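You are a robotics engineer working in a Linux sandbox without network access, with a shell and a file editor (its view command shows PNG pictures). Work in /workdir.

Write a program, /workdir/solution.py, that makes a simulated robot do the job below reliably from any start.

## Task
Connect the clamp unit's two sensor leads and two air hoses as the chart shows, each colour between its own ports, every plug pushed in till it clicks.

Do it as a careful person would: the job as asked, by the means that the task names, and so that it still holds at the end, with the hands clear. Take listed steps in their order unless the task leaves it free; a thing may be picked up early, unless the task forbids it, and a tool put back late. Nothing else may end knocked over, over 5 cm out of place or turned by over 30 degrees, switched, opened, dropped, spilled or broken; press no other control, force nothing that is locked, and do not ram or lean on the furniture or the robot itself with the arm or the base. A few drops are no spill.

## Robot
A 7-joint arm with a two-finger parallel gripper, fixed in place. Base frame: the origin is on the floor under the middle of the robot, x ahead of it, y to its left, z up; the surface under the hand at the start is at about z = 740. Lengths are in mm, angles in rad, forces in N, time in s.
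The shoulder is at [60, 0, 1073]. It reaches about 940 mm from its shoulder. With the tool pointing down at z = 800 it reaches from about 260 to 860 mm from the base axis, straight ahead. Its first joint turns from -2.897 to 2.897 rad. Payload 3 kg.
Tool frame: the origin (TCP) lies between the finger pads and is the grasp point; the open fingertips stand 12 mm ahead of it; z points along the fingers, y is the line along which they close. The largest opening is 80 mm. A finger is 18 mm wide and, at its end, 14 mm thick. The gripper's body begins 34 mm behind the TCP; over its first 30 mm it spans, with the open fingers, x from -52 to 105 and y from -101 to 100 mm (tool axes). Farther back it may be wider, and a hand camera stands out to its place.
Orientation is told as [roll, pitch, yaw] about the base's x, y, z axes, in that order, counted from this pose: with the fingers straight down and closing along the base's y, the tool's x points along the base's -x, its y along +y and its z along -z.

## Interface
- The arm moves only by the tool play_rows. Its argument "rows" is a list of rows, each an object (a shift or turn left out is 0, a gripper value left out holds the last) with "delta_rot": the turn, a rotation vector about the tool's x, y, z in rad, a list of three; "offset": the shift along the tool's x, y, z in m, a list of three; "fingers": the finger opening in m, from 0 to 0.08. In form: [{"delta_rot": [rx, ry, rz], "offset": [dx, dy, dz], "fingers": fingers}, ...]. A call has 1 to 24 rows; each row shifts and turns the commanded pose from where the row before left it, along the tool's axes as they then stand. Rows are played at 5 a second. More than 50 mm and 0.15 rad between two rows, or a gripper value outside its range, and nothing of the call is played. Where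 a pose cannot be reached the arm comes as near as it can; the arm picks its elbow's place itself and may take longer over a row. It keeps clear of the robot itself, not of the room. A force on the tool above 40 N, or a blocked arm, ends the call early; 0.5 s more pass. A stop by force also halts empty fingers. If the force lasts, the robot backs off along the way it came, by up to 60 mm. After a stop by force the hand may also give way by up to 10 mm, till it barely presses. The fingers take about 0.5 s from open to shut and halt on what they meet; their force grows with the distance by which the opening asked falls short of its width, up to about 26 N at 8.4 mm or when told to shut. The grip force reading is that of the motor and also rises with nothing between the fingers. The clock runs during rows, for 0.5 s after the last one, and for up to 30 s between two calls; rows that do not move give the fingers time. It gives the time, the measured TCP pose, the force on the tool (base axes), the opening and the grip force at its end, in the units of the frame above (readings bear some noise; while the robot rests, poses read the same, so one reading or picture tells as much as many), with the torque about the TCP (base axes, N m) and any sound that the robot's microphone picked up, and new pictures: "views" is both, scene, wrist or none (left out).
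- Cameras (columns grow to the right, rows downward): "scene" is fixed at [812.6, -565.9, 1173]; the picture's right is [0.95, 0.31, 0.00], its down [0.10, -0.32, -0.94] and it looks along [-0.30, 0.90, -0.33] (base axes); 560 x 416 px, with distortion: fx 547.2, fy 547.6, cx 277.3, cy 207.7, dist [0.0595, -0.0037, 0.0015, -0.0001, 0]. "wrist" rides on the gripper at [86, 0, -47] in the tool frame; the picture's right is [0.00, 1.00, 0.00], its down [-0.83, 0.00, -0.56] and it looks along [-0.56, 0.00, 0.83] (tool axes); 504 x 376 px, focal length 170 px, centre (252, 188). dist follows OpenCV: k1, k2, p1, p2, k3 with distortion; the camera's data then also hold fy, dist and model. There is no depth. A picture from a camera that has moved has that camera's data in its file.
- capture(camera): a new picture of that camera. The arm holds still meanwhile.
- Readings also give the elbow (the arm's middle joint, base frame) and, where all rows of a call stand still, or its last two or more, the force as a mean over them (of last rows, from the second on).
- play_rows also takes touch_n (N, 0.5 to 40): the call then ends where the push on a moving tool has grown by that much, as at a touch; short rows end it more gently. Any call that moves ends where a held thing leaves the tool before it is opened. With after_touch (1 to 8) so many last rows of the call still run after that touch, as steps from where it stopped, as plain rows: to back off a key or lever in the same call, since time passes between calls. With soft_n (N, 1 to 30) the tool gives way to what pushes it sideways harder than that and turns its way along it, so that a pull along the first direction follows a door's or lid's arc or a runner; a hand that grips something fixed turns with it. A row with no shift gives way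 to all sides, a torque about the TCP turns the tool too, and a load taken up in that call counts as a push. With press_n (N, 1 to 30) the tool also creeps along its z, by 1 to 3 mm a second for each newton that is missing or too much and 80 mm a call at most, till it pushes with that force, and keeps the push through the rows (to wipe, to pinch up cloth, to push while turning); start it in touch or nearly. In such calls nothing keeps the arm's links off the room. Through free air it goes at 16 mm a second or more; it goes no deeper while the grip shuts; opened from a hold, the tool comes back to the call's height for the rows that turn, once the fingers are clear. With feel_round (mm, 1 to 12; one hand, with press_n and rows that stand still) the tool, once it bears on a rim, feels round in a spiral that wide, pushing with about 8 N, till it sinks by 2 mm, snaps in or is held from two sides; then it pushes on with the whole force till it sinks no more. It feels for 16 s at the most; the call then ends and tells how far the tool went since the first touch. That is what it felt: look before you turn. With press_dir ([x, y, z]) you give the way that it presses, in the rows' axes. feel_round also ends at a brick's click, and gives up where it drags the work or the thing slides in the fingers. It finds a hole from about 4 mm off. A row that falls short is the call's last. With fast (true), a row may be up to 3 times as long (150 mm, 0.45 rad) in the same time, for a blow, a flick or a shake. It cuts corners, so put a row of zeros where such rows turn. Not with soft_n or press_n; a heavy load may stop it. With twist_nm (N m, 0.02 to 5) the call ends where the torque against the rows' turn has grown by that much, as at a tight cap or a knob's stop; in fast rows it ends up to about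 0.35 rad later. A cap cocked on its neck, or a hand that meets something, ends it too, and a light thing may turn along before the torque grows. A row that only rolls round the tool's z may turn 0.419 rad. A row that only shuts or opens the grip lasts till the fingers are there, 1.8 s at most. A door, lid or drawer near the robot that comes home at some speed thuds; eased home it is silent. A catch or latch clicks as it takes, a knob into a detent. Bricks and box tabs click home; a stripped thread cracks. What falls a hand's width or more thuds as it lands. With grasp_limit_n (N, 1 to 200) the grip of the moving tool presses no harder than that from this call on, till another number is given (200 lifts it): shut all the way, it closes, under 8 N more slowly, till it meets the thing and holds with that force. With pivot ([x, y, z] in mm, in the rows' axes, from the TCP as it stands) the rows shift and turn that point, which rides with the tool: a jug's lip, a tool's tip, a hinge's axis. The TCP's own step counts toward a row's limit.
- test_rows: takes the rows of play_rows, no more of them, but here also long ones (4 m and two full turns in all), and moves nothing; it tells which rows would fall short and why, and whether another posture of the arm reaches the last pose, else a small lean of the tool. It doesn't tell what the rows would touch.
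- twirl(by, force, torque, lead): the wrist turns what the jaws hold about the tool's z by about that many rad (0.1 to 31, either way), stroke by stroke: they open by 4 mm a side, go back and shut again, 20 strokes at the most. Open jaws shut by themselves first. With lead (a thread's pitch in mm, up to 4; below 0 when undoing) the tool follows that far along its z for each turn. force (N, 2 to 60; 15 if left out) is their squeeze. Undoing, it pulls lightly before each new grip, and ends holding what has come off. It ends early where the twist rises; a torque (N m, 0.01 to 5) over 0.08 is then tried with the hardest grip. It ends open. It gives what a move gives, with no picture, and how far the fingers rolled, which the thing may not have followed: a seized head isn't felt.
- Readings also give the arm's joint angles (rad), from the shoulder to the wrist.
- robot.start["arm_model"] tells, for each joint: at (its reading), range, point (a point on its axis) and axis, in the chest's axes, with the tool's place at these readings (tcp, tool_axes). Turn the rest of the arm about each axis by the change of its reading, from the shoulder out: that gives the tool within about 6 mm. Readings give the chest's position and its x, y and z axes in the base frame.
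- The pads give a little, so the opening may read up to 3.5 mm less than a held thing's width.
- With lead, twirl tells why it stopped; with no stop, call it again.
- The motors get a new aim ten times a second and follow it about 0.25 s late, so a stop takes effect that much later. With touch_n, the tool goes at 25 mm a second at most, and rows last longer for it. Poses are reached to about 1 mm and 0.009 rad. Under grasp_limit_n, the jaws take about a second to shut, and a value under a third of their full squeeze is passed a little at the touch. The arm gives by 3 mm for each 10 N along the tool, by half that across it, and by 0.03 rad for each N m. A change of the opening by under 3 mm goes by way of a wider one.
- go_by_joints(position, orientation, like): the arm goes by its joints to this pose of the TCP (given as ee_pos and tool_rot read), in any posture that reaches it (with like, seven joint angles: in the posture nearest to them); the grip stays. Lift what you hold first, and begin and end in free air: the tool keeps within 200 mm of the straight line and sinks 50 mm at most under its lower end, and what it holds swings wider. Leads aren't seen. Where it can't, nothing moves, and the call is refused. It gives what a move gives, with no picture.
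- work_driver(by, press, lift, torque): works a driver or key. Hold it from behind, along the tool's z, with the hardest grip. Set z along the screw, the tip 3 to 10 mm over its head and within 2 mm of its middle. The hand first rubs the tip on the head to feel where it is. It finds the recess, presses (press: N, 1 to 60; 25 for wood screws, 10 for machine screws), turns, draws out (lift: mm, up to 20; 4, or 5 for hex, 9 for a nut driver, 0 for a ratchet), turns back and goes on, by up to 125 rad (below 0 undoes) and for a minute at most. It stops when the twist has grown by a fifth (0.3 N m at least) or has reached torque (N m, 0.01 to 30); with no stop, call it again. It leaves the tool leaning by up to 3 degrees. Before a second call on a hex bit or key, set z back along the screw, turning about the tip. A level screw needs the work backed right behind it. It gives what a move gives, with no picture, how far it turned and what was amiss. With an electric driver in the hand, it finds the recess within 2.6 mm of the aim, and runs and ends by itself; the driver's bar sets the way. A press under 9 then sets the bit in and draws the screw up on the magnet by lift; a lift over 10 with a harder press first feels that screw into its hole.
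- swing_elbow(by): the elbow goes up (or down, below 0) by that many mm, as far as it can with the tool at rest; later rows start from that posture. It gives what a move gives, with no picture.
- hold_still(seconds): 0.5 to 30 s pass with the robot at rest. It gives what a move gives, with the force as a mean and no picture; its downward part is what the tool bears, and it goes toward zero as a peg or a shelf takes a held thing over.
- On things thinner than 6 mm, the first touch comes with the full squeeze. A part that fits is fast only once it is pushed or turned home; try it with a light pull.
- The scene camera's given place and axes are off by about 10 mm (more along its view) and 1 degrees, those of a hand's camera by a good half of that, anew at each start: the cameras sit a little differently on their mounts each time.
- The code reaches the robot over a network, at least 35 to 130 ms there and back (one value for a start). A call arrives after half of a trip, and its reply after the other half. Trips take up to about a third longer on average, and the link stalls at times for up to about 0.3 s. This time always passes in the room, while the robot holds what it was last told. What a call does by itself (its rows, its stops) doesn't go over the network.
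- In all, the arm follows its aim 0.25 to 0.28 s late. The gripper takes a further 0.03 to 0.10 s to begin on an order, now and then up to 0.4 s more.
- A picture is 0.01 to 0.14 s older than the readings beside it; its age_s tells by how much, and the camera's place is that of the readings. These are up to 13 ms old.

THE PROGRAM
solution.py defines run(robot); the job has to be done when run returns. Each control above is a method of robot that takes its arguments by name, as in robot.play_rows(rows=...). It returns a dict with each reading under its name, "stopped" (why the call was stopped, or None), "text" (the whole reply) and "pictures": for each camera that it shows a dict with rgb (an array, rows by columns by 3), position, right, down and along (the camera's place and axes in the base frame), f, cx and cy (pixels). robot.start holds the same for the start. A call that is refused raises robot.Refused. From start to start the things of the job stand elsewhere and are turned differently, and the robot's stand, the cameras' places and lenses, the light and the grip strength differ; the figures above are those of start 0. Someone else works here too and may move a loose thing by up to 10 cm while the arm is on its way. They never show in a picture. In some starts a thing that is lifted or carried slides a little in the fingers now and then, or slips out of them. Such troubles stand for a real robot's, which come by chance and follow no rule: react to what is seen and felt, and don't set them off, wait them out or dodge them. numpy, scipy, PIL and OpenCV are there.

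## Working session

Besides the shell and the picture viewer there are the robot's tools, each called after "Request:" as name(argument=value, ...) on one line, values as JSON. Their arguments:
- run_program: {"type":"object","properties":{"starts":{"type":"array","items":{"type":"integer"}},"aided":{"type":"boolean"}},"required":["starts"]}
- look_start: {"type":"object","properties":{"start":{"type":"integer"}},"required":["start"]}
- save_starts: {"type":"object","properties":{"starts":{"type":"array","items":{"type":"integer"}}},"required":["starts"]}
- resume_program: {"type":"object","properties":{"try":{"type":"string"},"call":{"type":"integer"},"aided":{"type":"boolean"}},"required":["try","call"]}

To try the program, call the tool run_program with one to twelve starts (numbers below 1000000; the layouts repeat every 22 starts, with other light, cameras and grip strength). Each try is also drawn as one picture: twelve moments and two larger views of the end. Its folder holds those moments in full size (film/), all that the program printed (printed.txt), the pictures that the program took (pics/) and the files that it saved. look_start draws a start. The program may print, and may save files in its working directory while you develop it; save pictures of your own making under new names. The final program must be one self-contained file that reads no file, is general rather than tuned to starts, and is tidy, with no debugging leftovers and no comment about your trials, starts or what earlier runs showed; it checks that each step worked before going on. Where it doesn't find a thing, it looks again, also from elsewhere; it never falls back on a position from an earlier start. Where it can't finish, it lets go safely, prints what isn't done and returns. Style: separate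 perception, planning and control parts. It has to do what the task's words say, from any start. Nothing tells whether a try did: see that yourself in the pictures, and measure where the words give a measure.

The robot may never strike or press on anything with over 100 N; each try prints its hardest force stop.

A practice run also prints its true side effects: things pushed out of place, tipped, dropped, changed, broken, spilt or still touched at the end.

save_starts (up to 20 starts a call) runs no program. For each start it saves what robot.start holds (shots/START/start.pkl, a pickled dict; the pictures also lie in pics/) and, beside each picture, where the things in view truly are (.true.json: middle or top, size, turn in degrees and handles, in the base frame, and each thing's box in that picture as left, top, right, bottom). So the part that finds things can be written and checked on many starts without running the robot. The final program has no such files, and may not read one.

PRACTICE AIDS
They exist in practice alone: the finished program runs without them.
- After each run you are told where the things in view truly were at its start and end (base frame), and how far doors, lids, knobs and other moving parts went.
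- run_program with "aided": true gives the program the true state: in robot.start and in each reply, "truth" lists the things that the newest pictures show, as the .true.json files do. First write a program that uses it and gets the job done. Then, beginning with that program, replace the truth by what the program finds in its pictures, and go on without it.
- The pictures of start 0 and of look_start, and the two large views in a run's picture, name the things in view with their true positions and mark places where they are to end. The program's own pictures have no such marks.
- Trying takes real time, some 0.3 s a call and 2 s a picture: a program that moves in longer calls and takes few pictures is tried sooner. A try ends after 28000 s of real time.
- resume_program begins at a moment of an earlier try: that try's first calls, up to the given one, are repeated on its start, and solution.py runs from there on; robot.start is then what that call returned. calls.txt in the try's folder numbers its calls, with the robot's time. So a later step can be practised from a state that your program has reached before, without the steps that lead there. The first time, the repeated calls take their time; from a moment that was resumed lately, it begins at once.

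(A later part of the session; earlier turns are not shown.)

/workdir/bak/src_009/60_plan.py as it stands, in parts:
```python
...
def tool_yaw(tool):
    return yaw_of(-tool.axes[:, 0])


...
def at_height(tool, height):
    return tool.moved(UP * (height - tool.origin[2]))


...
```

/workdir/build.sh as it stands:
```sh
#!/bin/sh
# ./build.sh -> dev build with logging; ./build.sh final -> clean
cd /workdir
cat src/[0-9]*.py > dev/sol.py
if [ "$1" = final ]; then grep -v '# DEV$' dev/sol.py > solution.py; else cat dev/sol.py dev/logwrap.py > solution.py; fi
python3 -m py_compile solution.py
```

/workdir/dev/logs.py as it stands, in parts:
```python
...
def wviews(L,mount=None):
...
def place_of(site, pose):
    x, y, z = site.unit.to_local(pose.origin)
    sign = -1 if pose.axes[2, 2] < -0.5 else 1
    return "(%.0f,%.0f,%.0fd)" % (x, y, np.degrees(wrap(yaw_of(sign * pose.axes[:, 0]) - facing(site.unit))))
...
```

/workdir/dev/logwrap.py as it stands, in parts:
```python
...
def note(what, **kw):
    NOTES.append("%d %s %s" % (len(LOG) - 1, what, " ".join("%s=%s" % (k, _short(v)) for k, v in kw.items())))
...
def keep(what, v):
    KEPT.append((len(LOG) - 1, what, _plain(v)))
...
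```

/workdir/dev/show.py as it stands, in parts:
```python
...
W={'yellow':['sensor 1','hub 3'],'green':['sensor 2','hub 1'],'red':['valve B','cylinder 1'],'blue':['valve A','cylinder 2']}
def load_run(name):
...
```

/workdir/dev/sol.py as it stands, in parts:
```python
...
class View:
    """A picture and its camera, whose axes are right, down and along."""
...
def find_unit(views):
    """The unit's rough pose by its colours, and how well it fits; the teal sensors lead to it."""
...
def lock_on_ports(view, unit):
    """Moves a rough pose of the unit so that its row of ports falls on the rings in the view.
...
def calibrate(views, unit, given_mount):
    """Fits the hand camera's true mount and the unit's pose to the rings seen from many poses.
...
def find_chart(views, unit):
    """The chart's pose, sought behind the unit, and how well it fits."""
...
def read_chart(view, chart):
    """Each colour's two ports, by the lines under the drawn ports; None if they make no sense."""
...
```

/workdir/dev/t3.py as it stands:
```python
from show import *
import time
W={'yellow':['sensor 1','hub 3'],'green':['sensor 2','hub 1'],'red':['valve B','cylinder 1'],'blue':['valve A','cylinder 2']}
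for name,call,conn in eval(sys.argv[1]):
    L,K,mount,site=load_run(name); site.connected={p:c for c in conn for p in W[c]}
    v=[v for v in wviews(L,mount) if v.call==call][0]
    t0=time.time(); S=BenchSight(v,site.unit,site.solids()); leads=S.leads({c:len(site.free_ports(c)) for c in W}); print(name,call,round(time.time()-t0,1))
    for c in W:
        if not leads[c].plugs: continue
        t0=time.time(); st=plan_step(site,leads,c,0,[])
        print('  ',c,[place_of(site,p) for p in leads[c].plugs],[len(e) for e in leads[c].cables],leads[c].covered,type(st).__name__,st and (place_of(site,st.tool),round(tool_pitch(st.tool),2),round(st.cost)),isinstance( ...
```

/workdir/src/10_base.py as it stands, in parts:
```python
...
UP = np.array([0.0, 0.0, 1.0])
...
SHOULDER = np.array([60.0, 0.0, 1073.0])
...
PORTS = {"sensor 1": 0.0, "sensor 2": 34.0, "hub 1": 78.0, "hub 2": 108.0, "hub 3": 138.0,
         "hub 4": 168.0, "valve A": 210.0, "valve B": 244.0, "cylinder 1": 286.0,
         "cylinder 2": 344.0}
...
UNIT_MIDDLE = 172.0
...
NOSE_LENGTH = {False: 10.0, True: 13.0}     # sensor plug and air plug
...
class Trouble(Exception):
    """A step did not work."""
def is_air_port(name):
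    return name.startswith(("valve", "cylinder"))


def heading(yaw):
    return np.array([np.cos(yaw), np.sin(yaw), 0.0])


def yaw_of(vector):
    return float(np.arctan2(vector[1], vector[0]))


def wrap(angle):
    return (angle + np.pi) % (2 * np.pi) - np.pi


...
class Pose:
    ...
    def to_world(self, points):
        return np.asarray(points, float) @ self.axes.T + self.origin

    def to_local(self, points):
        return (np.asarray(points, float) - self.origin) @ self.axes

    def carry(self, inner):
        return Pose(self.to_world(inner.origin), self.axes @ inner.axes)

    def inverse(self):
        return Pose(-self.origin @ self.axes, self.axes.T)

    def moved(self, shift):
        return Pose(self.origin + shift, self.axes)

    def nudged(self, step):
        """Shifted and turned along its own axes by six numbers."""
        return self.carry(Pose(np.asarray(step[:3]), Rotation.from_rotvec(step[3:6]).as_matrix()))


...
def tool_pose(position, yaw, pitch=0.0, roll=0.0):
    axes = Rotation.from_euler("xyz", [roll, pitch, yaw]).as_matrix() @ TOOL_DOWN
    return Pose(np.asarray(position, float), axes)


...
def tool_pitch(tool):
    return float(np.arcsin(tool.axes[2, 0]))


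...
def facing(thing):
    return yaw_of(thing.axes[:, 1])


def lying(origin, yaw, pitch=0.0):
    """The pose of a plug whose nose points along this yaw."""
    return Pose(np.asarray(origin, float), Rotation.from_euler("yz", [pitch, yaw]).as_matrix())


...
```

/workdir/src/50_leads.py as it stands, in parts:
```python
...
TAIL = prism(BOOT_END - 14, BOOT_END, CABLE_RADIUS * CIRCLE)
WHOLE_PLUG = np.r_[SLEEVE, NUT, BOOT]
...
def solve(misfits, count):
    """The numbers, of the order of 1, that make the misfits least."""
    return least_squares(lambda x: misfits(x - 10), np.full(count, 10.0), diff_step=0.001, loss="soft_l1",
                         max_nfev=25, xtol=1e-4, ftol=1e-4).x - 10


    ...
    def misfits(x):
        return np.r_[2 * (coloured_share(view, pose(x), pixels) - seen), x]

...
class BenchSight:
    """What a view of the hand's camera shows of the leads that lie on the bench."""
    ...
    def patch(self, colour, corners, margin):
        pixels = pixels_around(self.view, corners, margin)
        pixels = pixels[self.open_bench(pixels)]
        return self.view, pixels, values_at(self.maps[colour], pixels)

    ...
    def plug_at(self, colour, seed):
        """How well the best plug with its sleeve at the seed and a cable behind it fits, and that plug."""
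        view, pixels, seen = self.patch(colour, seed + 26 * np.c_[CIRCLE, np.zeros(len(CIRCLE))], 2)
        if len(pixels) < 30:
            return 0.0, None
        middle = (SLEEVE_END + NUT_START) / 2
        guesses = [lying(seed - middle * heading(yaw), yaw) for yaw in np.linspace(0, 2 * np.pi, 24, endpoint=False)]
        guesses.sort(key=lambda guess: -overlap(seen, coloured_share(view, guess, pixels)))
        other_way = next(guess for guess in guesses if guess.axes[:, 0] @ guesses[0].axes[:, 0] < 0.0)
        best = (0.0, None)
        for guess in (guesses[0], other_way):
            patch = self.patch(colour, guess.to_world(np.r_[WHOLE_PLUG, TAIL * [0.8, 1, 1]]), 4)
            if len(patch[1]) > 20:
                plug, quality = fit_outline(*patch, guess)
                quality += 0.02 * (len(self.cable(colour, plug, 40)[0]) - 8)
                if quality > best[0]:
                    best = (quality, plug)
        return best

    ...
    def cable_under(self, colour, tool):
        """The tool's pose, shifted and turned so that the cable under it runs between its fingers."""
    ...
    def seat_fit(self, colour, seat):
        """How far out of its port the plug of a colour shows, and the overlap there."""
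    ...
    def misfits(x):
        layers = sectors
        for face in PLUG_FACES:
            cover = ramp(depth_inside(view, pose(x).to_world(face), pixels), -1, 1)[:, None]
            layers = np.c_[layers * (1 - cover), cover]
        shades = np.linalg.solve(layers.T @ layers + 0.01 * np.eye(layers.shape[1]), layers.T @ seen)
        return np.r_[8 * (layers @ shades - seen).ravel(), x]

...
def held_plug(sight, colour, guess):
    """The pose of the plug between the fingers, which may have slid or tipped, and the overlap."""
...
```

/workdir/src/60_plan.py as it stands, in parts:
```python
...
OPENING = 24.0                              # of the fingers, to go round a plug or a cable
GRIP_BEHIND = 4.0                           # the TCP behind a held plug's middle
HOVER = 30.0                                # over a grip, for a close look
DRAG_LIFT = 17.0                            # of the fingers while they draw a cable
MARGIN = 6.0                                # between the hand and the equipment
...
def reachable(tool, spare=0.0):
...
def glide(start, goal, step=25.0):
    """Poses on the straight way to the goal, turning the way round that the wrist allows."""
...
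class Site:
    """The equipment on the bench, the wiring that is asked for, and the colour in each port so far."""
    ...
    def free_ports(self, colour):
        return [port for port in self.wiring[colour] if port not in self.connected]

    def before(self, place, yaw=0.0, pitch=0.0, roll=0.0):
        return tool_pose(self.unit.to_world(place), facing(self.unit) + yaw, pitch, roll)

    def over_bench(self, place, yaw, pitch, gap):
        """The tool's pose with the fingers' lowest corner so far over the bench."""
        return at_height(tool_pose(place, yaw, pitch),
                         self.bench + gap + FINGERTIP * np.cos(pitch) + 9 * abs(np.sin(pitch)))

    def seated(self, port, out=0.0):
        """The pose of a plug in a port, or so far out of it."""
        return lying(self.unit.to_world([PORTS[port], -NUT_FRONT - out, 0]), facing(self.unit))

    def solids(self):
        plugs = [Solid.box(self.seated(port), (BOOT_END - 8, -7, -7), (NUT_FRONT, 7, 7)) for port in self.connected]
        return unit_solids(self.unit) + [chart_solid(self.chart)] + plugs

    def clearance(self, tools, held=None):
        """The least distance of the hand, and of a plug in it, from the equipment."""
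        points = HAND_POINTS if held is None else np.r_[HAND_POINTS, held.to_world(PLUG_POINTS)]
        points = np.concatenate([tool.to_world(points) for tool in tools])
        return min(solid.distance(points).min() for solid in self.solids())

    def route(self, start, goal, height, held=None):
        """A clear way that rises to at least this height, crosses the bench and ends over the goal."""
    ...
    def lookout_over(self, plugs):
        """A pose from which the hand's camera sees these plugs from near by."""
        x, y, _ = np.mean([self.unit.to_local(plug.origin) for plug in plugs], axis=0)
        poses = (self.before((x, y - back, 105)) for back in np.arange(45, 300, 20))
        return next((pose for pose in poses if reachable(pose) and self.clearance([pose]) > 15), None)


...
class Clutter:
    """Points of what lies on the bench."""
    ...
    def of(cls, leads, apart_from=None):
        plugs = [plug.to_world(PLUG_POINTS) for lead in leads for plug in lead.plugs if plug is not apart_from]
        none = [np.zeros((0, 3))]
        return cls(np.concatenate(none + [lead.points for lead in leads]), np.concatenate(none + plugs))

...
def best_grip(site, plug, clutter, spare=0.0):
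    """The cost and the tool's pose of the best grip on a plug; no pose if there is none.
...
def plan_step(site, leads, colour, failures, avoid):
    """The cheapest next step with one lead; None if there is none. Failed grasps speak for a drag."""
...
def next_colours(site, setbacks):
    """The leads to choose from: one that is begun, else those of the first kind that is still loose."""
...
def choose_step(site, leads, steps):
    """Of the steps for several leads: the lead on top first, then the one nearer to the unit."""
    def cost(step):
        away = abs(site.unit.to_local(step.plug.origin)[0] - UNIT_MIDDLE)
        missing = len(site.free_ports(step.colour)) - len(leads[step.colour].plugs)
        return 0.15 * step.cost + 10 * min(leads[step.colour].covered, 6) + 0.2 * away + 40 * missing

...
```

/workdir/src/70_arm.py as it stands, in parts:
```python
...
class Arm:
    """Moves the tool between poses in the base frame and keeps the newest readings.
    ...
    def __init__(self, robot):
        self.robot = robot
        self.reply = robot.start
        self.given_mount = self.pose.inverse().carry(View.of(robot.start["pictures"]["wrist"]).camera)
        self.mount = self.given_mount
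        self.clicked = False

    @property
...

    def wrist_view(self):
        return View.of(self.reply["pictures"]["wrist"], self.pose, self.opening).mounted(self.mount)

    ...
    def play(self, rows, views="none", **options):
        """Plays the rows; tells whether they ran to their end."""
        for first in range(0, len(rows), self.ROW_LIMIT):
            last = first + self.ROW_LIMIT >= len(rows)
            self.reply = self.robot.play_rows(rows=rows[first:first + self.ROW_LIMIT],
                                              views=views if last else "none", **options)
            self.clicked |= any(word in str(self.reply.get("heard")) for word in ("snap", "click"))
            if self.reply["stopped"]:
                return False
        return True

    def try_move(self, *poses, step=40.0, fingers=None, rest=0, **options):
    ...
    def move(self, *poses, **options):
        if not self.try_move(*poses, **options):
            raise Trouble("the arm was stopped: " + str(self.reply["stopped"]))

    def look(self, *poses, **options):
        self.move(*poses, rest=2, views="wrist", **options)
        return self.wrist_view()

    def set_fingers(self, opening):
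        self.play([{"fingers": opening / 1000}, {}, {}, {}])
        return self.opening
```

```bash
cd /workdir && python3 - <<'E'
p='src/50_leads.py'; s=open(p).read()
old=s[s.index("        other_way = next("):s.index("            patch = self.patch(colour, guess.to_world(np.r_[WHOLE_PLUG, TAIL")]
new='''        distinct = []
        for guess in guesses:
            if all(guess.axes[:, 0] @ other.axes[:, 0] < 0.6 for other in distinct):
                distinct.append(guess)
        best = (0.0, None)
        for guess in distinct[:3]:
'''
s=s.replace(old,new)
s=s.replace('''    return least_squares(lambda x: misfits(x - 10), np.full(count, 10.0), diff_step=0.001, loss="soft_l1",
                         max_nfev=25, xtol=1e-4, ftol=1e-4).x - 10''','''    def slopes(x):
        here = misfits(x)
        return np.stack([(misfits(x + 0.01 * step) - here) / 0.01 for step in np.eye(count)], axis=1)

    return least_squares(misfits, np.zeros(count), slopes, loss="soft_l1", max_nfev=25, ftol=1e-4).x''')
open(p,'w').write(s)

p='src/70_arm.py'; s=open(p).read()
s=s.replace("        self.clicked = False\n","        self.sounds = []                # all that was heard so far\n")
s=s.replace('''            self.clicked |= any(word in str(self.reply.get("heard")) for word in ("snap", "click"))
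''','''            self.sounds.append(str(self.reply.get("heard")))
''')
s=s.replace('''    def wrist_view(self):''','''    def heard(self, since, *words):
        return any(word in sound for sound in self.sounds[since:] for word in words)

    def wrist_view(self):''')
s=s.replace('''            raise Trouble("the arm was stopped: " + str(self.reply["stopped"]))''','''            raise Trouble("the arm " + str(self.reply["stopped"]).split(";")[0])''')
open(p,'w').write(s)
E
cat > src/80_survey.py <<'E'
# Poses of the tool in the unit's axes: a place, then yaw, pitch and roll in degrees.
FRONT_POSE = ((172, -90, 100), 0, -20, 0)
CALIBRATION_POSES = (((70, -75, 45), -40, -10, 0), ((100, -70, 70), 0, -10, 25), ((110, -75, 30), 0, -10, 0),
                     ((172, -30, 95), 0, 15, 0), ((240, -75, 30), 0, -10, 0), ((245, -70, 70), 0, -10, -25),
                     ((275, -75, 45), 40, -10, 0))
CHART_POSES = (((172, -20, 170), 0, -45, 0), ((100, -50, 190), 0, -40, 0), ((250, -50, 190), 0, -40, 0),
               ((172, 0, 220), 0, -35, 0))
LOOKOUTS = ((-130, -90, 170), (480, -90, 170), (172, -110, 170))
MORE_LOOKOUTS = ((-40, -170, 140), (380, -170, 140), (-220, -30, 200), (560, -70, 200), (172, -200, 140))
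MIDDLE_PLACE = (172, -90, 170)
TRAVEL_HEIGHT, CARRY_HEIGHT = 45.0, 32.0        # of the TCP over the ports


def before_unit(unit, place, yaw, pitch, roll):
    return tool_pose(unit.to_world(place), facing(unit) + np.radians(yaw), *np.radians([pitch, roll]))


def survey_unit(arm, scene):
    """Finds the clamp unit and, on its ports, calibrates the hand's camera."""
    start = arm.wrist_view()
    score, unit = find_unit([scene, start])
    middle = unit.to_world([UNIT_MIDDLE, 0, 0]) if score > 0.15 else arm.pose.origin
    for turn in (0.0, 0.3, -0.3, 0.7, -0.7, 1.1, -1.1):
        bearing = yaw_of(middle - SHOULDER) + turn
        high = tool_pose(SHOULDER + 440 * heading(bearing), bearing, -0.1)
        view = arm.look(at_height(arm.pose, high.origin[2]), high)
        for views in ([scene, view], [view]):
            score, unit = find_unit(views)
            if score > 0.35:
                break
        else:
            continue
        front = before_unit(unit, *FRONT_POSE)
        arm.move(at_height(front, high.origin[2] - 40))
        close = [arm.look(front, touch_n=6)]
        note("coarse", score=score)  # DEV
        score, unit = lock_on_ports(close[0], unit)
        if score > 0.4:
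            close += [arm.look(before_unit(unit, *pose)) for pose in CALIBRATION_POSES]
            mount, unit, misfit, count = calibrate(close, unit, arm.given_mount)
            note("calibration", lock=score, misfit=misfit, count=count, unit=unit.origin)  # DEV
            if misfit < 0.6 and count >= 5:
                arm.mount = mount
                return unit
    raise Trouble("the clamp unit was not found")


def survey_chart(arm, unit):
    """Finds the chart and reads it."""
    for pose in CHART_POSES:
        view = arm.look(before_unit(unit, *pose))
        score, chart = find_chart([view], unit)
        wiring = read_chart(view, chart)
        note("chart", score=score, read=bool(wiring))  # DEV
        if score > 0.25 and wiring:
            arm.move(before_unit(unit, MIDDLE_PLACE, 0, 0, 0), fingers=OPENING)
            return chart, wiring
    raise Trouble("the chart could not be read")


class Hand:
    """Looks at the bench and handles plugs and cables, checking each thing that it does."""

    def __init__(self, arm, site):
        self.arm, self.site = arm, site
        self.held = None                # the pose of a held plug in the tool's axes
        self.taken_at = None            # the tool's pose when it took that plug

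    def way_to(self, goal):
        height = self.site.unit.origin[2] + (TRAVEL_HEIGHT if self.held is None else CARRY_HEIGHT)
        return self.site.route(self.arm.pose, goal, height, self.held)

    def sight(self, *poses, **options):
        return BenchSight(self.arm.look(*poses, **options), self.site.unit, self.site.solids())

    def leads_in(self, sight):
        return sight.leads({colour: len(self.site.free_ports(colour)) for colour in self.site.wiring})

    def find_leads(self, colours, thorough):
        """For each colour, all leads as they show in the sight that has its loose plugs best."""
        site, best = self.site, {}

        def look_from(pose):
            sight = self.sight(*self.way_to(pose))
            leads = self.leads_in(sight)
            for colour in colours:
                plugs = leads[colour].plugs
                distance = max([np.linalg.norm(plug.origin - sight.view.camera.origin) for plug in plugs], default=0)
                traced = sum(min(len(cable), 30) for cable in leads[colour].cables)
                merit = 1000 * len(plugs) + 3 * traced - distance
                if plugs and (colour not in best or merit > best[colour][0]):
                    best[colour] = (merit, distance, leads)

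        ports = [PORTS[port] for colour in colours for port in site.wiring[colour]]
        side = min(ports) if np.mean(ports) < UNIT_MIDDLE else max(ports)
        for count, place in enumerate(sorted(LOOKOUTS, key=lambda place: abs(place[0] - side)) + list(MORE_LOOKOUTS)):
            if not reachable(site.before(place)) or site.clearance([site.before(place)]) < MARGIN:
                continue
            look_from(site.before(place))
            far = [plug for colour, (_, distance, leads) in best.items() if distance > 345 for plug in leads[colour].plugs]
            nearer = site.lookout_over(far) if far else None
            if nearer is not None:
                look_from(nearer)
            whole = [len(leads[colour].plugs) == len(site.free_ports(colour)) for colour, (*_, leads) in best.items()]
            if count >= thorough and (any(whole) or (whole and count >= 2)):
                break
        return {colour: leads for colour, (*_, leads) in best.items()}

    def hover(self, tool):
        """Goes to a little over a grip and looks at it."""
        self.arm.move(*self.way_to(tool.moved(UP * HOVER)))
        return self.sight(tool.moved(UP * HOVER), touch_n=6)

    def descend(self, goal):
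        """Lowers the tool to the goal, or to just over what it meets; tells how far short it is."""
        arm = self.arm
        arm.move(at_height(goal, arm.pose.origin[2] - 4), touch_n=6)
        for height in (7.0, 0.0):
            if not arm.try_move(goal.moved(UP * height), step=4, rest=1, touch_n=4):
                arm.move(arm.pose.moved(UP * 1.0))
                break
        return arm.pose.origin[2] - goal.origin[2]

    def rise(self):
        self.arm.move(self.arm.pose.moved(UP * HOVER), step=15, fingers=None)

    def drag(self, step):
        """Pinches a cable, draws it to the step's goal and lets go."""
        arm = self.arm
        tool = self.hover(step.tool).cable_under(step.colour, step.tool)
        if tool is None:
            raise Trouble("the cable is not where it was")
        note("cable", shift=step.tool.to_local(tool.origin)[1], turn=wrap(tool_yaw(tool) - tool_yaw(step.tool)))  # DEV
        turn = wrap(tool_yaw(tool) - tool_yaw(step.tool))
        turned = (tool_pose(tool.origin, tool_yaw(tool) - back, tool_pitch(tool)) for back in np.clip(turn, [0, -0.15, -0.3], [0, 0.15, 0.3]))
        tool = next((pose for pose in turned if reachable(pose, -4) and self.site.clearance([pose]) > MARGIN - 2), None)
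        if tool is None:
            raise Trouble("the cable cannot be pinched where it lies")
        short = self.descend(tool)
        width = arm.set_fingers(0)
        note("pinch", short=short, width=width, pitch=tool_pitch(tool), at=place_of(self.site, tool), to=place_of(self.site, step.goal))  # DEV
        if not 0.4 < width < 9.5:
            raise Trouble("the cable was missed")
        way = [pose.moved(UP * DRAG_LIFT) for pose in [tool] + glide(tool, step.goal, 15)]
        arm.move(*way, touch_n=6)
        arm.try_move(step.goal.moved(UP * 4), step=5, touch_n=3)
        arm.set_fingers(OPENING)
        self.rise()

    def take(self, step):
        """Finds the step's plug again from close by and grips it."""
        plug, tool = step.plug, step.tool
        for _ in range(3):
            above = tool
            leads = self.leads_in(self.hover(above))
            near = [seen for seen in leads[step.colour].plugs if np.linalg.norm(seen.origin - plug.origin) < 25]
            if not near:
                raise Trouble("the plug is not where it was")
            plug = min(near, key=lambda seen: np.linalg.norm(seen.origin - plug.origin))
            cost, tool = best_grip(self.site, plug, Clutter.of(leads.values(), plug))
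            note("close", off=step.plug.to_local(plug.origin), turn=wrap(yaw_of(plug.axes[:, 0]) - yaw_of(step.plug.axes[:, 0])), cost=cost, pitch=tool and tool_pitch(tool))  # DEV
            if tool is None:
                raise Trouble("the plug cannot be taken where it lies")
            if np.linalg.norm(tool.origin - above.origin) < 9 and tool.axes[:, 0] @ above.axes[:, 0] > 0.9:
                break
        self.grip(tool, plug)
        self.check_hold(step.colour, self.arm.pose)

    def grip(self, tool, plug):
        short = self.descend(tool)
        if short > 5.5:
            raise Trouble("the fingers came down on something")
        width = self.arm.set_fingers(0)
        note("grip", short=short, width=width)  # DEV
        if not 11.5 < width < 15.5:
            raise Trouble("the plug is not alone between the fingers")
        self.taken_at = tool = self.arm.pose
        self.held = tool.inverse().carry(lying(plug.origin, tool_yaw(tool)))
        self.held.origin[1] = 0.0

    def check_hold(self, colour, *poses, **options):
        """Looks at the held plug and takes account of how far it has slid or tipped."""
        sight = self.sight(*poses, **options)
        believed = self.arm.pose.carry(self.held)
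        plug, quality = held_plug(sight, colour, believed)
        x, _, z = believed.to_local(plug.origin)
        tip = Rotation.from_matrix(believed.axes.T @ plug.axes).as_rotvec()[1]
        note("hold", quality=quality, x=x, z=z, tip=np.degrees(tip), width=self.arm.opening)  # DEV
        keep("hold", (colour, self.held))  # DEV
        change = np.array([x, 0, z, 0, tip, 0])
        doubt = np.array([1.2, 0, 0.8, 0, 0.05, 0])
        self.held = self.held.nudged(change - np.clip(change, -doubt, doubt))
        x, _, z = self.held.origin
        if self.arm.opening < 11 or quality < 0.55 or not -12 < x < 5 or not 1.5 < z < 14 or abs(tip) > 0.3:
            raise Trouble("the plug sits badly in the fingers")

    def tool_for(self, port, out):
        """The tool's pose that has the held plug so far out of its seat in a port."""
        return self.site.seated(port, out).carry(self.held.inverse())

    def insert(self, colour, port):
        """Carries the held plug to its port, pushes it in till it clicks and lets go."""
        nose = NOSE_LENGTH[is_air_port(port)]
        self.arm.move(*self.way_to(self.tool_for(port, nose + 18)), touch_n=7)
        for _ in range(3):
            self.check_hold(colour, self.tool_for(port, nose + 18), touch_n=7)
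            self.arm.try_move(self.tool_for(port, nose + 4), step=5, rest=1, touch_n=6)
            if self.push_home(port):
                return self.release(colour, port)
            self.arm.try_move(self.arm.pose.moved(-(nose + 12) * self.site.unit.axes[:, 1]), step=3, touch_n=20)
        raise Trouble("the plug did not click into " + port)

    def push_home(self, port, clicked=False):
        """Pushes, feeling round if need be; tells whether the plug clicked in and bears a light pull."""
        arm, inward, since = self.arm, self.site.unit.axes[:, 1], len(self.arm.sounds)
        arm.try_move(self.tool_for(port, -8), step=2, touch_n=15)
        note("push", clicked=arm.heard(since, "snap"), miss=self.site.seated(port).to_local(arm.pose.to_world(self.held.origin)))  # DEV
        if not (clicked or arm.heard(since, "snap", "click")) and arm.opening > 11:
            arm.play([{}] * 4, press_n=17, feel_round=6, press_dir=(inward @ arm.pose.axes).tolist())
            note("feel", clicked=arm.heard(since, "snap"), miss=self.site.seated(port).to_local(arm.pose.to_world(self.held.origin)))  # DEV
        if not (clicked or arm.heard(since, "snap", "click")):
            return False
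        home = arm.pose
        arm.try_move(home.moved(-10 * inward), step=0.5, touch_n=4)
        note("pull", stopped=bool(arm.reply["stopped"]), moved=(home.origin - arm.pose.origin) @ inward)  # DEV
        return (home.origin - arm.pose.origin) @ inward < 2.5 and not arm.heard(since, "pop")

    def release(self, colour, port):
        self.site.connected[port], self.held = colour, None
        self.arm.set_fingers(20)
        self.rise()
        self.arm.set_fingers(OPENING)

    def push_again(self, port):
        """Makes sure of a plug that sits in its port."""
        colour = self.site.connected.pop(port)
        seat = self.site.seated(port)
        tool = tool_pose(seat.to_world([-GRIP_BEHIND - 1, 0, 6]), facing(self.site.unit))
        self.arm.move(*self.way_to(tool), fingers=20)
        self.grip(tool, seat)
        self.taken_at = None
        if not self.push_home(port, clicked=True):
            raise Trouble("the plug does not hold in " + port)
        self.release(colour, port)

    def let_go(self):
        """Lays a held plug down, where it came from if it can, and takes the hand up."""
        arm, site = self.arm, self.site
        if self.held is not None and arm.opening > 11:
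            x, y, _ = site.unit.to_local(arm.pose.origin)
            ahead = site.over_bench(site.unit.to_world([x, min(y, -110), 0]), facing(site.unit), tool_pitch(arm.pose), 2)
            for spot in filter(None, (self.taken_at, ahead)):
                try:
                    arm.move(*self.way_to(spot), touch_n=7)
                    break
                except Trouble:
                    continue
            arm.try_move(at_height(arm.pose, spot.origin[2] + 0.5), step=4, touch_n=3)
        self.held = None
        arm.set_fingers(max(OPENING, min(arm.opening + 8, 40)))
        arm.try_move(arm.pose.moved(UP * HOVER), step=15)
        arm.set_fingers(OPENING)


E
cat > src/90_job.py <<'E'
class Job:
    """Takes one step after another, looking anew before each, till all ports hold their plugs."""
    MOST_STEPS, MOST_SETBACKS = 70, 12

    def __init__(self, arm, site):
        self.arm, self.site, self.hand = arm, site, Hand(arm, site)
        self.setbacks = dict.fromkeys(site.wiring, 0)       # steps with a lead since its last plug went in
        self.failed_grasps = dict.fromkeys(site.wiring, 0)  # since it was last moved
        self.pinches = []
        self.doubtful = set()                               # ports whose plug may have been pulled

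    def plan(self, colours):
        sights = self.hand.find_leads(colours, thorough=min(self.setbacks[colour] for colour in colours) // 3)
        steps = [plan_step(self.site, leads, colour, self.failed_grasps[colour], self.pinches)
                 for colour, leads in sights.items()]
        for (colour, leads), step in zip(sights.items(), steps): note("ends", colour=colour, at=" ".join(place_of(self.site, plug) for plug in leads[colour].plugs), covered=leads[colour].covered, step=type(step).__name__, cost=step and step.cost)  # DEV
        steps = [step for step in steps if step is not None]
        if not steps:
            raise Trouble("no way was found to a plug of the %s lead" % " or ".join(colours))
        return choose_step(self.site, {colour: leads[colour] for colour, leads in sights.items()}, steps)

    def advance(self):
        colours = next_colours(self.site, self.setbacks)
        try:
            step = self.plan(colours)
            colours = [step.colour]
        finally:
            for colour in colours:
                self.setbacks[colour] += 1
        if isinstance(step, Drag):
            self.pinches.append(step.tool.origin)
            self.failed_grasps[step.colour] = 0
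            self.hand.drag(step)
        else:
            self.failed_grasps[step.colour] += 1
            self.hand.take(step)
            self.hand.insert(step.colour, step.port)
            self.failed_grasps[step.colour] = self.setbacks[step.colour] = 0

    def inspect(self):
        """Looks at every connected port; tells whether all is well, and notes what is not."""
        site, well = self.site, True
        for air in (False, True):
            ports = [port for port in site.connected if is_air_port(port) == air]
            if ports:
                middle = np.mean([PORTS[port] for port in ports])
                sight = self.hand.sight(*self.hand.way_to(site.before((middle, -10, 95))))
            for port in ports:
                out, quality = sight.seat_fit(site.connected[port], site.seated(port))
                note("seat", port=port, out=out, quality=quality)  # DEV
                if quality < 0.3:
                    del site.connected[port]
                    well = False
                elif out > 3.5:
                    self.doubtful.add(port)
        self.doubtful &= set(site.connected)
        return well and not self.doubtful

    def step(self):
        """Does the next thing; tells whether the job is done."""
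        site = self.site
        if any(site.free_ports(colour) for colour in site.wiring):
            self.advance()
        elif self.inspect():
            return True
        else:
            while self.doubtful:
                self.hand.push_again(self.doubtful.pop())
        return False

    def run(self):
        for _ in range(self.MOST_STEPS):
            if min((self.setbacks[colour] for colour in next_colours(self.site, self.setbacks)), default=0) >= self.MOST_SETBACKS:
                break
            since = len(self.arm.sounds)
            try:
                if self.step():
                    break
            except (Trouble, self.arm.robot.Refused) as trouble:
                print("Setback:", trouble)
                note("trouble", text=str(trouble))  # DEV
                self.hand.let_go()
            if self.arm.heard(since, "pop"):
                self.doubtful = set(self.site.connected)
                self.inspect()
        self.arm.move(*self.hand.way_to(self.site.before(MIDDLE_PLACE)))


def run(robot):
    arm, site = Arm(robot), None
    try:
        unit = survey_unit(arm, View.of(robot.start["pictures"]["scene"]))
        site = Site(unit, *survey_chart(arm, unit))
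        keep("site", (arm.mount, unit, site.chart))  # DEV
        Job(arm, site).run()
    except (Trouble, robot.Refused) as trouble:
        print("Stopped:", trouble)
    if site is None:
        print("Not done: no lead is connected.")
        return
    missing = ["%s to %s" % (colour, port) for colour in site.wiring for port in site.free_ports(colour)]
    print("Not done: " + ", ".join(missing) if missing else "All eight plugs have clicked into their ports.")
E
python3 - <<'E'
p='/workdir/src/60_plan.py'; s=open(p).read()
s=s.replace("len(leads[step.colour].plugs)","len(leads[step.colour].plugs)")
open(p,'w').write(s)
E
./build.sh; cd dev;  python3 t3.py "[('009_start16',144,['yellow','green'])]"; python3 - <<'E'
from show import *
for p in sorted(glob.glob('../runs/00[89]*')):
    name=os.path.basename(p); L,K,mount,site=load_run(name); V=wviews(L,mount)
    sc,ch=find_chart([V[10]],site.unit)
    t=[t for e in L for t in e[2].get('truth') or [] if t['name']=='wiring chart'][0]
    print(name,round(sc,2),read_chart(V[10],ch)==W,ch.to_local(t['centre'])[:2].round(),round(np.degrees(facing(ch))-90-t['yaw'],1),end=' | ')
    S=BenchSight(V[-1],site.unit,site.solids())
    print([tuple(np.round(S.seat_fit(c,site.seated(q)),2).tolist()) for c in W for q in W[c]])
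E
```

```text
009_start16 144 1.4
   red ['(510,-59,-28d)', '(494,-60,-37d)'] [69, 69] 8 Drag ('(469,-142,-20d)', 0.0, 138) (505,-196,7d) 0.81
   blue ['(445,-94,-9d)', '(430,-96,-17d)'] [23, 25] 2 Drag ('(406,-165,-12d)', 0.0, 81) (316,-171,-57d) 0.83
008_start0 1.0 True [ 0. 96.] 2.3 | [(-1.5, 0.86), (-1.5, 0.8), (-2.0, 0.81), (-1.5, 0.92), (0.5, 0.84), (0.0, 0.87), (0.0, 0.76), (-0.5, 0.9)]
009_start1 0.96 True [ 0. 90.] 2.7 | [(-2.0, 0.84), (-2.5, 0.84), (-2.5, 0.9), (-1.5, 0.93), (0.5, 0.84), (0.5, 0.86), (0.0, 0.74), (-1.0, 0.91)]
009_start13 0.58 True [  1. 102.] -1.0 | [(-1.5, 0.84), (-2.0, 0.83), (-1.0, 0.9), (-1.5, 0.91), (1.0, 0.78), (0.0, 0.88), (-0.5, 0.71), (-1.0, 0.91)]
009_start16 1.0 True [ 3. 98.] -0.3 | [(-1.0, 0.81), (-1.0, 0.85), (-1.5, 0.88), (-1.0, 0.93), (0.5, 0.87), (0.5, 0.87), (-3.0, 0.13), (13.5, 0.0)]
009_start19 0.98 True [ 1. 91.] 2.2 | [(-2.0, 0.86), (-0.5, 0.85), (-2.0, 0.88), (-1.5, 0.92), (0.5, 0.84), (0.5, 0.86), (-0.5, 0.73), (0.0, 0.89)]
009_start3 0.97 True [ 2. 94.] 0.9 | [(-1.5, 0.86), (-1.0, 0.84), (-1.5, 0.91), (-1.0, 0.94), (1.0, 0.87), (0.5, 0.86), (0.0, 0.75), (-0.5, 0.88)]
009_start6 1.0 True [ 4. 98.] -0.1 | [(-1.5, 0.86), (0.0, 0.81), (-1.5, 0.9), (-1.5, 0.93), (0.0, 0.84), (-0.5, 0.87), (-0.5, 0.75), (-1.0, 0.92)]
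009_start8 0.67 True [-0. 91.] 3.5 | [(-2.5, 0.82), (-2.5, 0.84), (-2.5, 0.9), (-2.0, 0.91), (13.5, 0.0), (13.5, 0.0), (-0.5, 0.71), (-1.0, 0.87)]
009_start9 0.97 True [ 1. 87.] 1.8 | [(0.0, 0.83), (-1.0, 0.83), (0.0, 0.83), (-1.0, 0.83), (1.0, 0.87), (0.5, 0.87), (-0.5, 0.78), (-0.5, 0.9)]
```

```bash
cd /workdir && wc -l src/*.py && ls runs | tail -20
```

```text
  187 src/10_base.py
   67 src/20_view.py
  163 src/30_unit.py
   52 src/40_chart.py
  277 src/50_leads.py
  286 src/60_plan.py
   77 src/70_arm.py
  264 src/80_survey.py
  102 src/90_job.py
 1475 total
002_start1
003_start0
004_start0
005_start0
006_start0
006_start16
006_start3
006_start9
007_start0
008_start0
009_start1
009_start13
009_start16
009_start19
009_start3
009_start6
009_start8
009_start9
```

```bash
cd /workdir && cat src/10_base.py src/20_view.py src/70_arm.py
```

```text
"""Connect the clamp unit's sensor leads and air hoses as its wiring chart shows.

The file has four parts: what is known of the equipment, perception, planning and control.
Lengths are in mm, angles in rad and forces in N.
"""
from dataclasses import dataclass, field, replace

import cv2
import numpy as np
from scipy import ndimage
from scipy.optimize import least_squares
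from scipy.spatial.transform import Rotation

# ======================================================================================
# Equipment
# ======================================================================================

UP = np.array([0.0, 0.0, 1.0])
BENCH_HEIGHT = 740.0                    # roughly; measured anew from the ports
SHOULDER = np.array([60.0, 0.0, 1073.0])
TOOL_DOWN = np.diag([-1.0, 1.0, -1.0])
FINGERTIP = 12.0                        # ahead of the TCP

# The unit's axes: x along the row of ports, y into them, z up, from the first port.
PORTS = {"sensor 1": 0.0, "sensor 2": 34.0, "hub 1": 78.0, "hub 2": 108.0, "hub 3": 138.0,
         "hub 4": 168.0, "valve A": 210.0, "valve B": 244.0, "cylinder 1": 286.0,
         "cylinder 2": 344.0}
PORT_HEIGHT = 52.0                      # over the bench
UNIT_MIDDLE = 172.0
UNIT_BOXES = np.array([                 # lowest and highest corner
    [[-32, -12, -52], [388, 62, -42]],  # base plate
    [[-12, 0, -52], [46, 42, 19]],      # sensors
    [[46, 0, -52], [260, 75, 28]],      # hub and valve, with their feeds behind
    [[210, 14, 28], [244, 48, 44]],     # solenoid
    [[260, 0, -52], [360, 46, 22]],     # cylinder
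    [[360, 10, -12], [388, 34, 12]],    # piston rod
], float)

# The chart's axes are like the unit's, from the middle of its foot; its board leans back.
CHART_WIDTH, CHART_LENGTH, CHART_DEPTH, CHART_LEAN = 420.0, 300.0, 195.0, np.radians(28)

# A lead's hue in degrees, and the saturation at its outline, with the bench taken as white.
LEAD_COLOURS = {"green": (136, 0.29), "yellow": (52, 0.46), "red": (0, 0.38), "blue": (220, 0.40)}
CABLE_RADIUS, CABLE_LENGTH = 2.0, 345.0

# A plug's x points to its nose: boot, coloured sleeve, nut and nose follow each other.
BOOT_END, SLEEVE_END, NUT_START, NUT_FRONT = -23.0, -15.0, 4.0, 15.0
NOSE_LENGTH = {False: 10.0, True: 13.0}     # sensor plug and air plug
PLUG_RADIUS = 7.0
PLUG_SECTION = np.array([(7, 4), (4, 7), (-4, 7), (-7, 4), (-7, -4), (-4, -7), (4, -7), (7, -4)], float)


class Trouble(Exception):
    """A step did not work."""


def is_air_port(name):
    return name.startswith(("valve", "cylinder"))


def heading(yaw):
    return np.array([np.cos(yaw), np.sin(yaw), 0.0])


def yaw_of(vector):
    return float(np.arctan2(vector[1], vector[0]))


def wrap(angle):
    return (angle + np.pi) % (2 * np.pi) - np.pi


def ramp(x, low, high):
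    return np.clip((x - low) / (high - low), 0.0, 1.0)


def lattice(*axes):
    """All combinations of the given values, one to a row."""
    return np.array(np.meshgrid(*axes, indexing="ij"), float).reshape(len(axes), -1).T


@dataclass
class Pose:
    """A place and its axes, which are the matrix's columns."""
    origin: np.ndarray
    axes: np.ndarray

    def to_world(self, points):
        return np.asarray(points, float) @ self.axes.T + self.origin

    def to_local(self, points):
        return (np.asarray(points, float) - self.origin) @ self.axes

    def carry(self, inner):
        return Pose(self.to_world(inner.origin), self.axes @ inner.axes)

    def inverse(self):
        return Pose(-self.origin @ self.axes, self.axes.T)

    def moved(self, shift):
        return Pose(self.origin + shift, self.axes)

    def nudged(self, step):
        """Shifted and turned along its own axes by six numbers."""
        return self.carry(Pose(np.asarray(step[:3]), Rotation.from_rotvec(step[3:6]).as_matrix()))


def standing(origin, yaw):
    """The axes of a thing on the bench whose y, which leads into its front, has this yaw."""
    inward = heading(yaw)
    return Pose(np.asarray(origin, float), np.stack([np.cross(inward, UP), inward, UP], axis=1))


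def tool_pose(position, yaw, pitch=0.0, roll=0.0):
    axes = Rotation.from_euler("xyz", [roll, pitch, yaw]).as_matrix() @ TOOL_DOWN
    return Pose(np.asarray(position, float), axes)


def tool_yaw(tool):
    return yaw_of(-tool.axes[:, 0])


def tool_pitch(tool):
    return float(np.arcsin(tool.axes[2, 0]))


def at_height(pose, height):
    return pose.moved(UP * (height - pose.origin[2]))


def facing(thing):
    return yaw_of(thing.axes[:, 1])


def lying(origin, yaw, pitch=0.0):
    """The pose of a plug whose nose points along this yaw."""
    return Pose(np.asarray(origin, float), Rotation.from_euler("yz", [pitch, yaw]).as_matrix())


@dataclass
class Solid:
    """A convex body: the points p with normals @ p <= limits."""
    normals: np.ndarray
    limits: np.ndarray

    @classmethod
    def box(cls, frame, low, high):
        return cls(np.r_[np.eye(3), -np.eye(3)], np.r_[high, np.negative(low)].astype(float)).placed(frame)

    def placed(self, frame):
        normals = self.normals @ frame.axes.T
        return Solid(normals, self.limits + normals @ frame.origin)

    def distance(self, points):
        return (points @ self.normals.T - self.limits).max(-1)

    def blocks(self, eye, rays, margin=0.0):
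        """Which rays from the eye run into the body."""
        slope = rays @ self.normals.T
        slope = np.where(np.abs(slope) < 1e-9, 1e-9, slope)
        meet = (self.limits + margin - self.normals @ eye) / slope
        enter = np.where(slope < 0, meet, 0.0).max(-1)
        return np.maximum(enter, 0.0) < np.where(slope > 0, meet, np.inf).min(-1)


def unit_solids(unit):
    return [Solid.box(unit, low, high) for low, high in UNIT_BOXES]


def chart_solid(chart):
    half, sin, cos = CHART_WIDTH / 2, np.sin(CHART_LEAN), np.cos(CHART_LEAN)
    normals = np.r_[np.eye(3), -np.eye(3), [[0, -cos, sin]]]
    return Solid(normals, np.array([half, CHART_DEPTH, CHART_LENGTH * cos, half, 2, 0, 2])).placed(chart)


def hand_boxes(opening):
    """The hand's parts as boxes in the tool's axes: fingers first, then what is above them."""
    gap = opening / 2
    fingers = [((-9, gap, -10), (9, gap + 14, FINGERTIP)), ((-11, gap, -34), (11, gap + 26, -10))]
    fingers += [((low[0], -high[1], low[2]), (high[0], -low[1], high[2])) for low, high in fingers]
    return fingers + [((-22, -102, -55), (22, 102, -34)),       # body
                      ((-32, -104, -105), (32, 104, -55)),
                      ((-54, -18, -95), (-22, 18, -40)),        # block on its front
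                      ((66, -22, -85), (114, 22, -34)),         # camera
                      ((-65, -90, -260), (65, 90, -105))]       # wrist


# ======================================================================================
# Perception
# ======================================================================================

@dataclass
class View:
    """A picture and its camera, whose axes are right, down and along."""
    rgb: np.ndarray
    camera: Pose
    focal: np.ndarray
    centre: np.ndarray
    radial: tuple = (0.0, 0.0)
    tool: Pose = None
    opening: float = 0.0

    @classmethod
    def of(cls, picture, tool=None, opening=0.0):
        axes = np.array([picture["right"], picture["down"], picture["along"]], float).T
        camera = Pose(np.array(picture["position"], float), Rotation.from_matrix(axes).as_matrix())
        dist = picture.get("dist")
        return cls(np.asarray(picture["rgb"], np.float32), camera,
                   np.array([picture["f"], picture.get("fy", picture["f"])], float),
                   np.array([picture["cx"], picture["cy"]], float),
                   (0.0, 0.0) if dist is None else (dist[0], dist[1]), tool, opening)

    def mounted(self, mount):
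        """The same picture, with the camera at this place on the tool."""
        return replace(self, camera=self.tool.carry(mount))

    def project(self, points):
        local = self.camera.to_local(points)
        flat = local[..., :2] / np.maximum(local[..., 2:], 1e-3)
        r2 = np.minimum((flat ** 2).sum(-1, keepdims=True), 4.0)
        return self.centre + self.focal * flat * (1 + self.radial[0] * r2 + self.radial[1] * r2 ** 2)

    def rays(self, pixels):
        flat = (np.asarray(pixels, float) - self.centre) / self.focal
        flat = flat / (1 + self.radial[0] * (flat ** 2).sum(-1, keepdims=True))
        return np.concatenate([flat, np.ones_like(flat[..., :1])], -1) @ self.camera.axes.T

    def on_plane(self, pixels, point, normal=UP):
        rays = self.rays(pixels)
        depth = (point - self.camera.origin) @ normal / (rays @ normal)
        return self.camera.origin + rays * depth[..., None]

    def shows(self, pixels, margin=1.0):
        height, width = self.rgb.shape[:2]
        return ((pixels >= margin) & (pixels <= np.array([width, height]) - 1 - margin)).all(-1)

    def sample(self, image, points, method=cv2.INTER_LINEAR):
        """The image's values where a two-dimensional array of points shows; 0 outside."""
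        pixels = np.clip(self.project(points), -50, 5000).astype(np.float32)
        return cv2.remap(image, pixels, None, method)


def plane_grid(frame, across, upward, step):
    """Points in a frame's x-z plane, as the rows and columns of a picture."""
    x, z = np.meshgrid(np.arange(across[0], across[1] + step / 2, step),
                       np.arange(upward[0], upward[1] + step / 2, step))
    return frame.to_world(np.stack([x, np.zeros_like(x), z], -1))


def peak_offset(before, peak, after):
    bend = before - 2 * peak + after
    return 0.5 * (before - after) / bend if bend < 0 else 0.0


# ======================================================================================
# Control
# ======================================================================================

class Arm:
    """Moves the tool between poses in the base frame and keeps the newest readings.

    Each move starts from the measured pose, so a short move also takes out what the arm is off by.
    """
    ROW_LIMIT = 24

    def __init__(self, robot):
        self.robot = robot
        self.reply = robot.start
        self.given_mount = self.pose.inverse().carry(View.of(robot.start["pictures"]["wrist"]).camera)
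        self.mount = self.given_mount
        self.sounds = []                # all that was heard so far

    @property
    def pose(self):
        roll, pitch, yaw = self.reply["tool_rot"]
        return tool_pose(self.reply["ee_pos"], yaw, pitch, roll)

    @property
    def opening(self):
        return float(self.reply["grip_width"])

    def heard(self, since, *words):
        return any(word in sound for sound in self.sounds[since:] for word in words)

    def wrist_view(self):
        return View.of(self.reply["pictures"]["wrist"], self.pose, self.opening).mounted(self.mount)

    @staticmethod
    def rows_between(start, goal, step):
        spin = Rotation.from_matrix(start.axes.T @ goal.axes).as_rotvec()
        shift = goal.origin - start.origin
        count = int(np.ceil(max(np.linalg.norm(shift) / step, np.linalg.norm(spin) / 0.14, 1)))
        rows = []
        for i in range(count):
            axes = start.axes @ Rotation.from_rotvec(spin * i / count).as_matrix()
            rows.append({"offset": (shift @ axes / count / 1000).tolist(), "delta_rot": (spin / count).tolist()})
        return rows

    def play(self, rows, views="none", **options):
        """Plays the rows; tells whether they ran to their end."""
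        for first in range(0, len(rows), self.ROW_LIMIT):
            last = first + self.ROW_LIMIT >= len(rows)
            self.reply = self.robot.play_rows(rows=rows[first:first + self.ROW_LIMIT],
                                              views=views if last else "none", **options)
            self.sounds.append(str(self.reply.get("heard")))
            if self.reply["stopped"]:
                return False
        return True

    def try_move(self, *poses, step=40.0, fingers=None, rest=0, **options):
        rows = []
        for start, goal in zip((self.pose,) + poses, poses):
            rows += self.rows_between(start, goal, step)
        rows += [{} for _ in range(rest)]
        if fingers is not None:
            rows[0]["fingers"] = fingers / 1000
        return self.play(rows, **options)

    def move(self, *poses, **options):
        if not self.try_move(*poses, **options):
            raise Trouble("the arm " + str(self.reply["stopped"]).split(";")[0])

    def look(self, *poses, **options):
        self.move(*poses, rest=2, views="wrist", **options)
        return self.wrist_view()

    def set_fingers(self, opening):
        self.play([{"fingers": opening / 1000}, {}, {}, {}])
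        return self.opening
```

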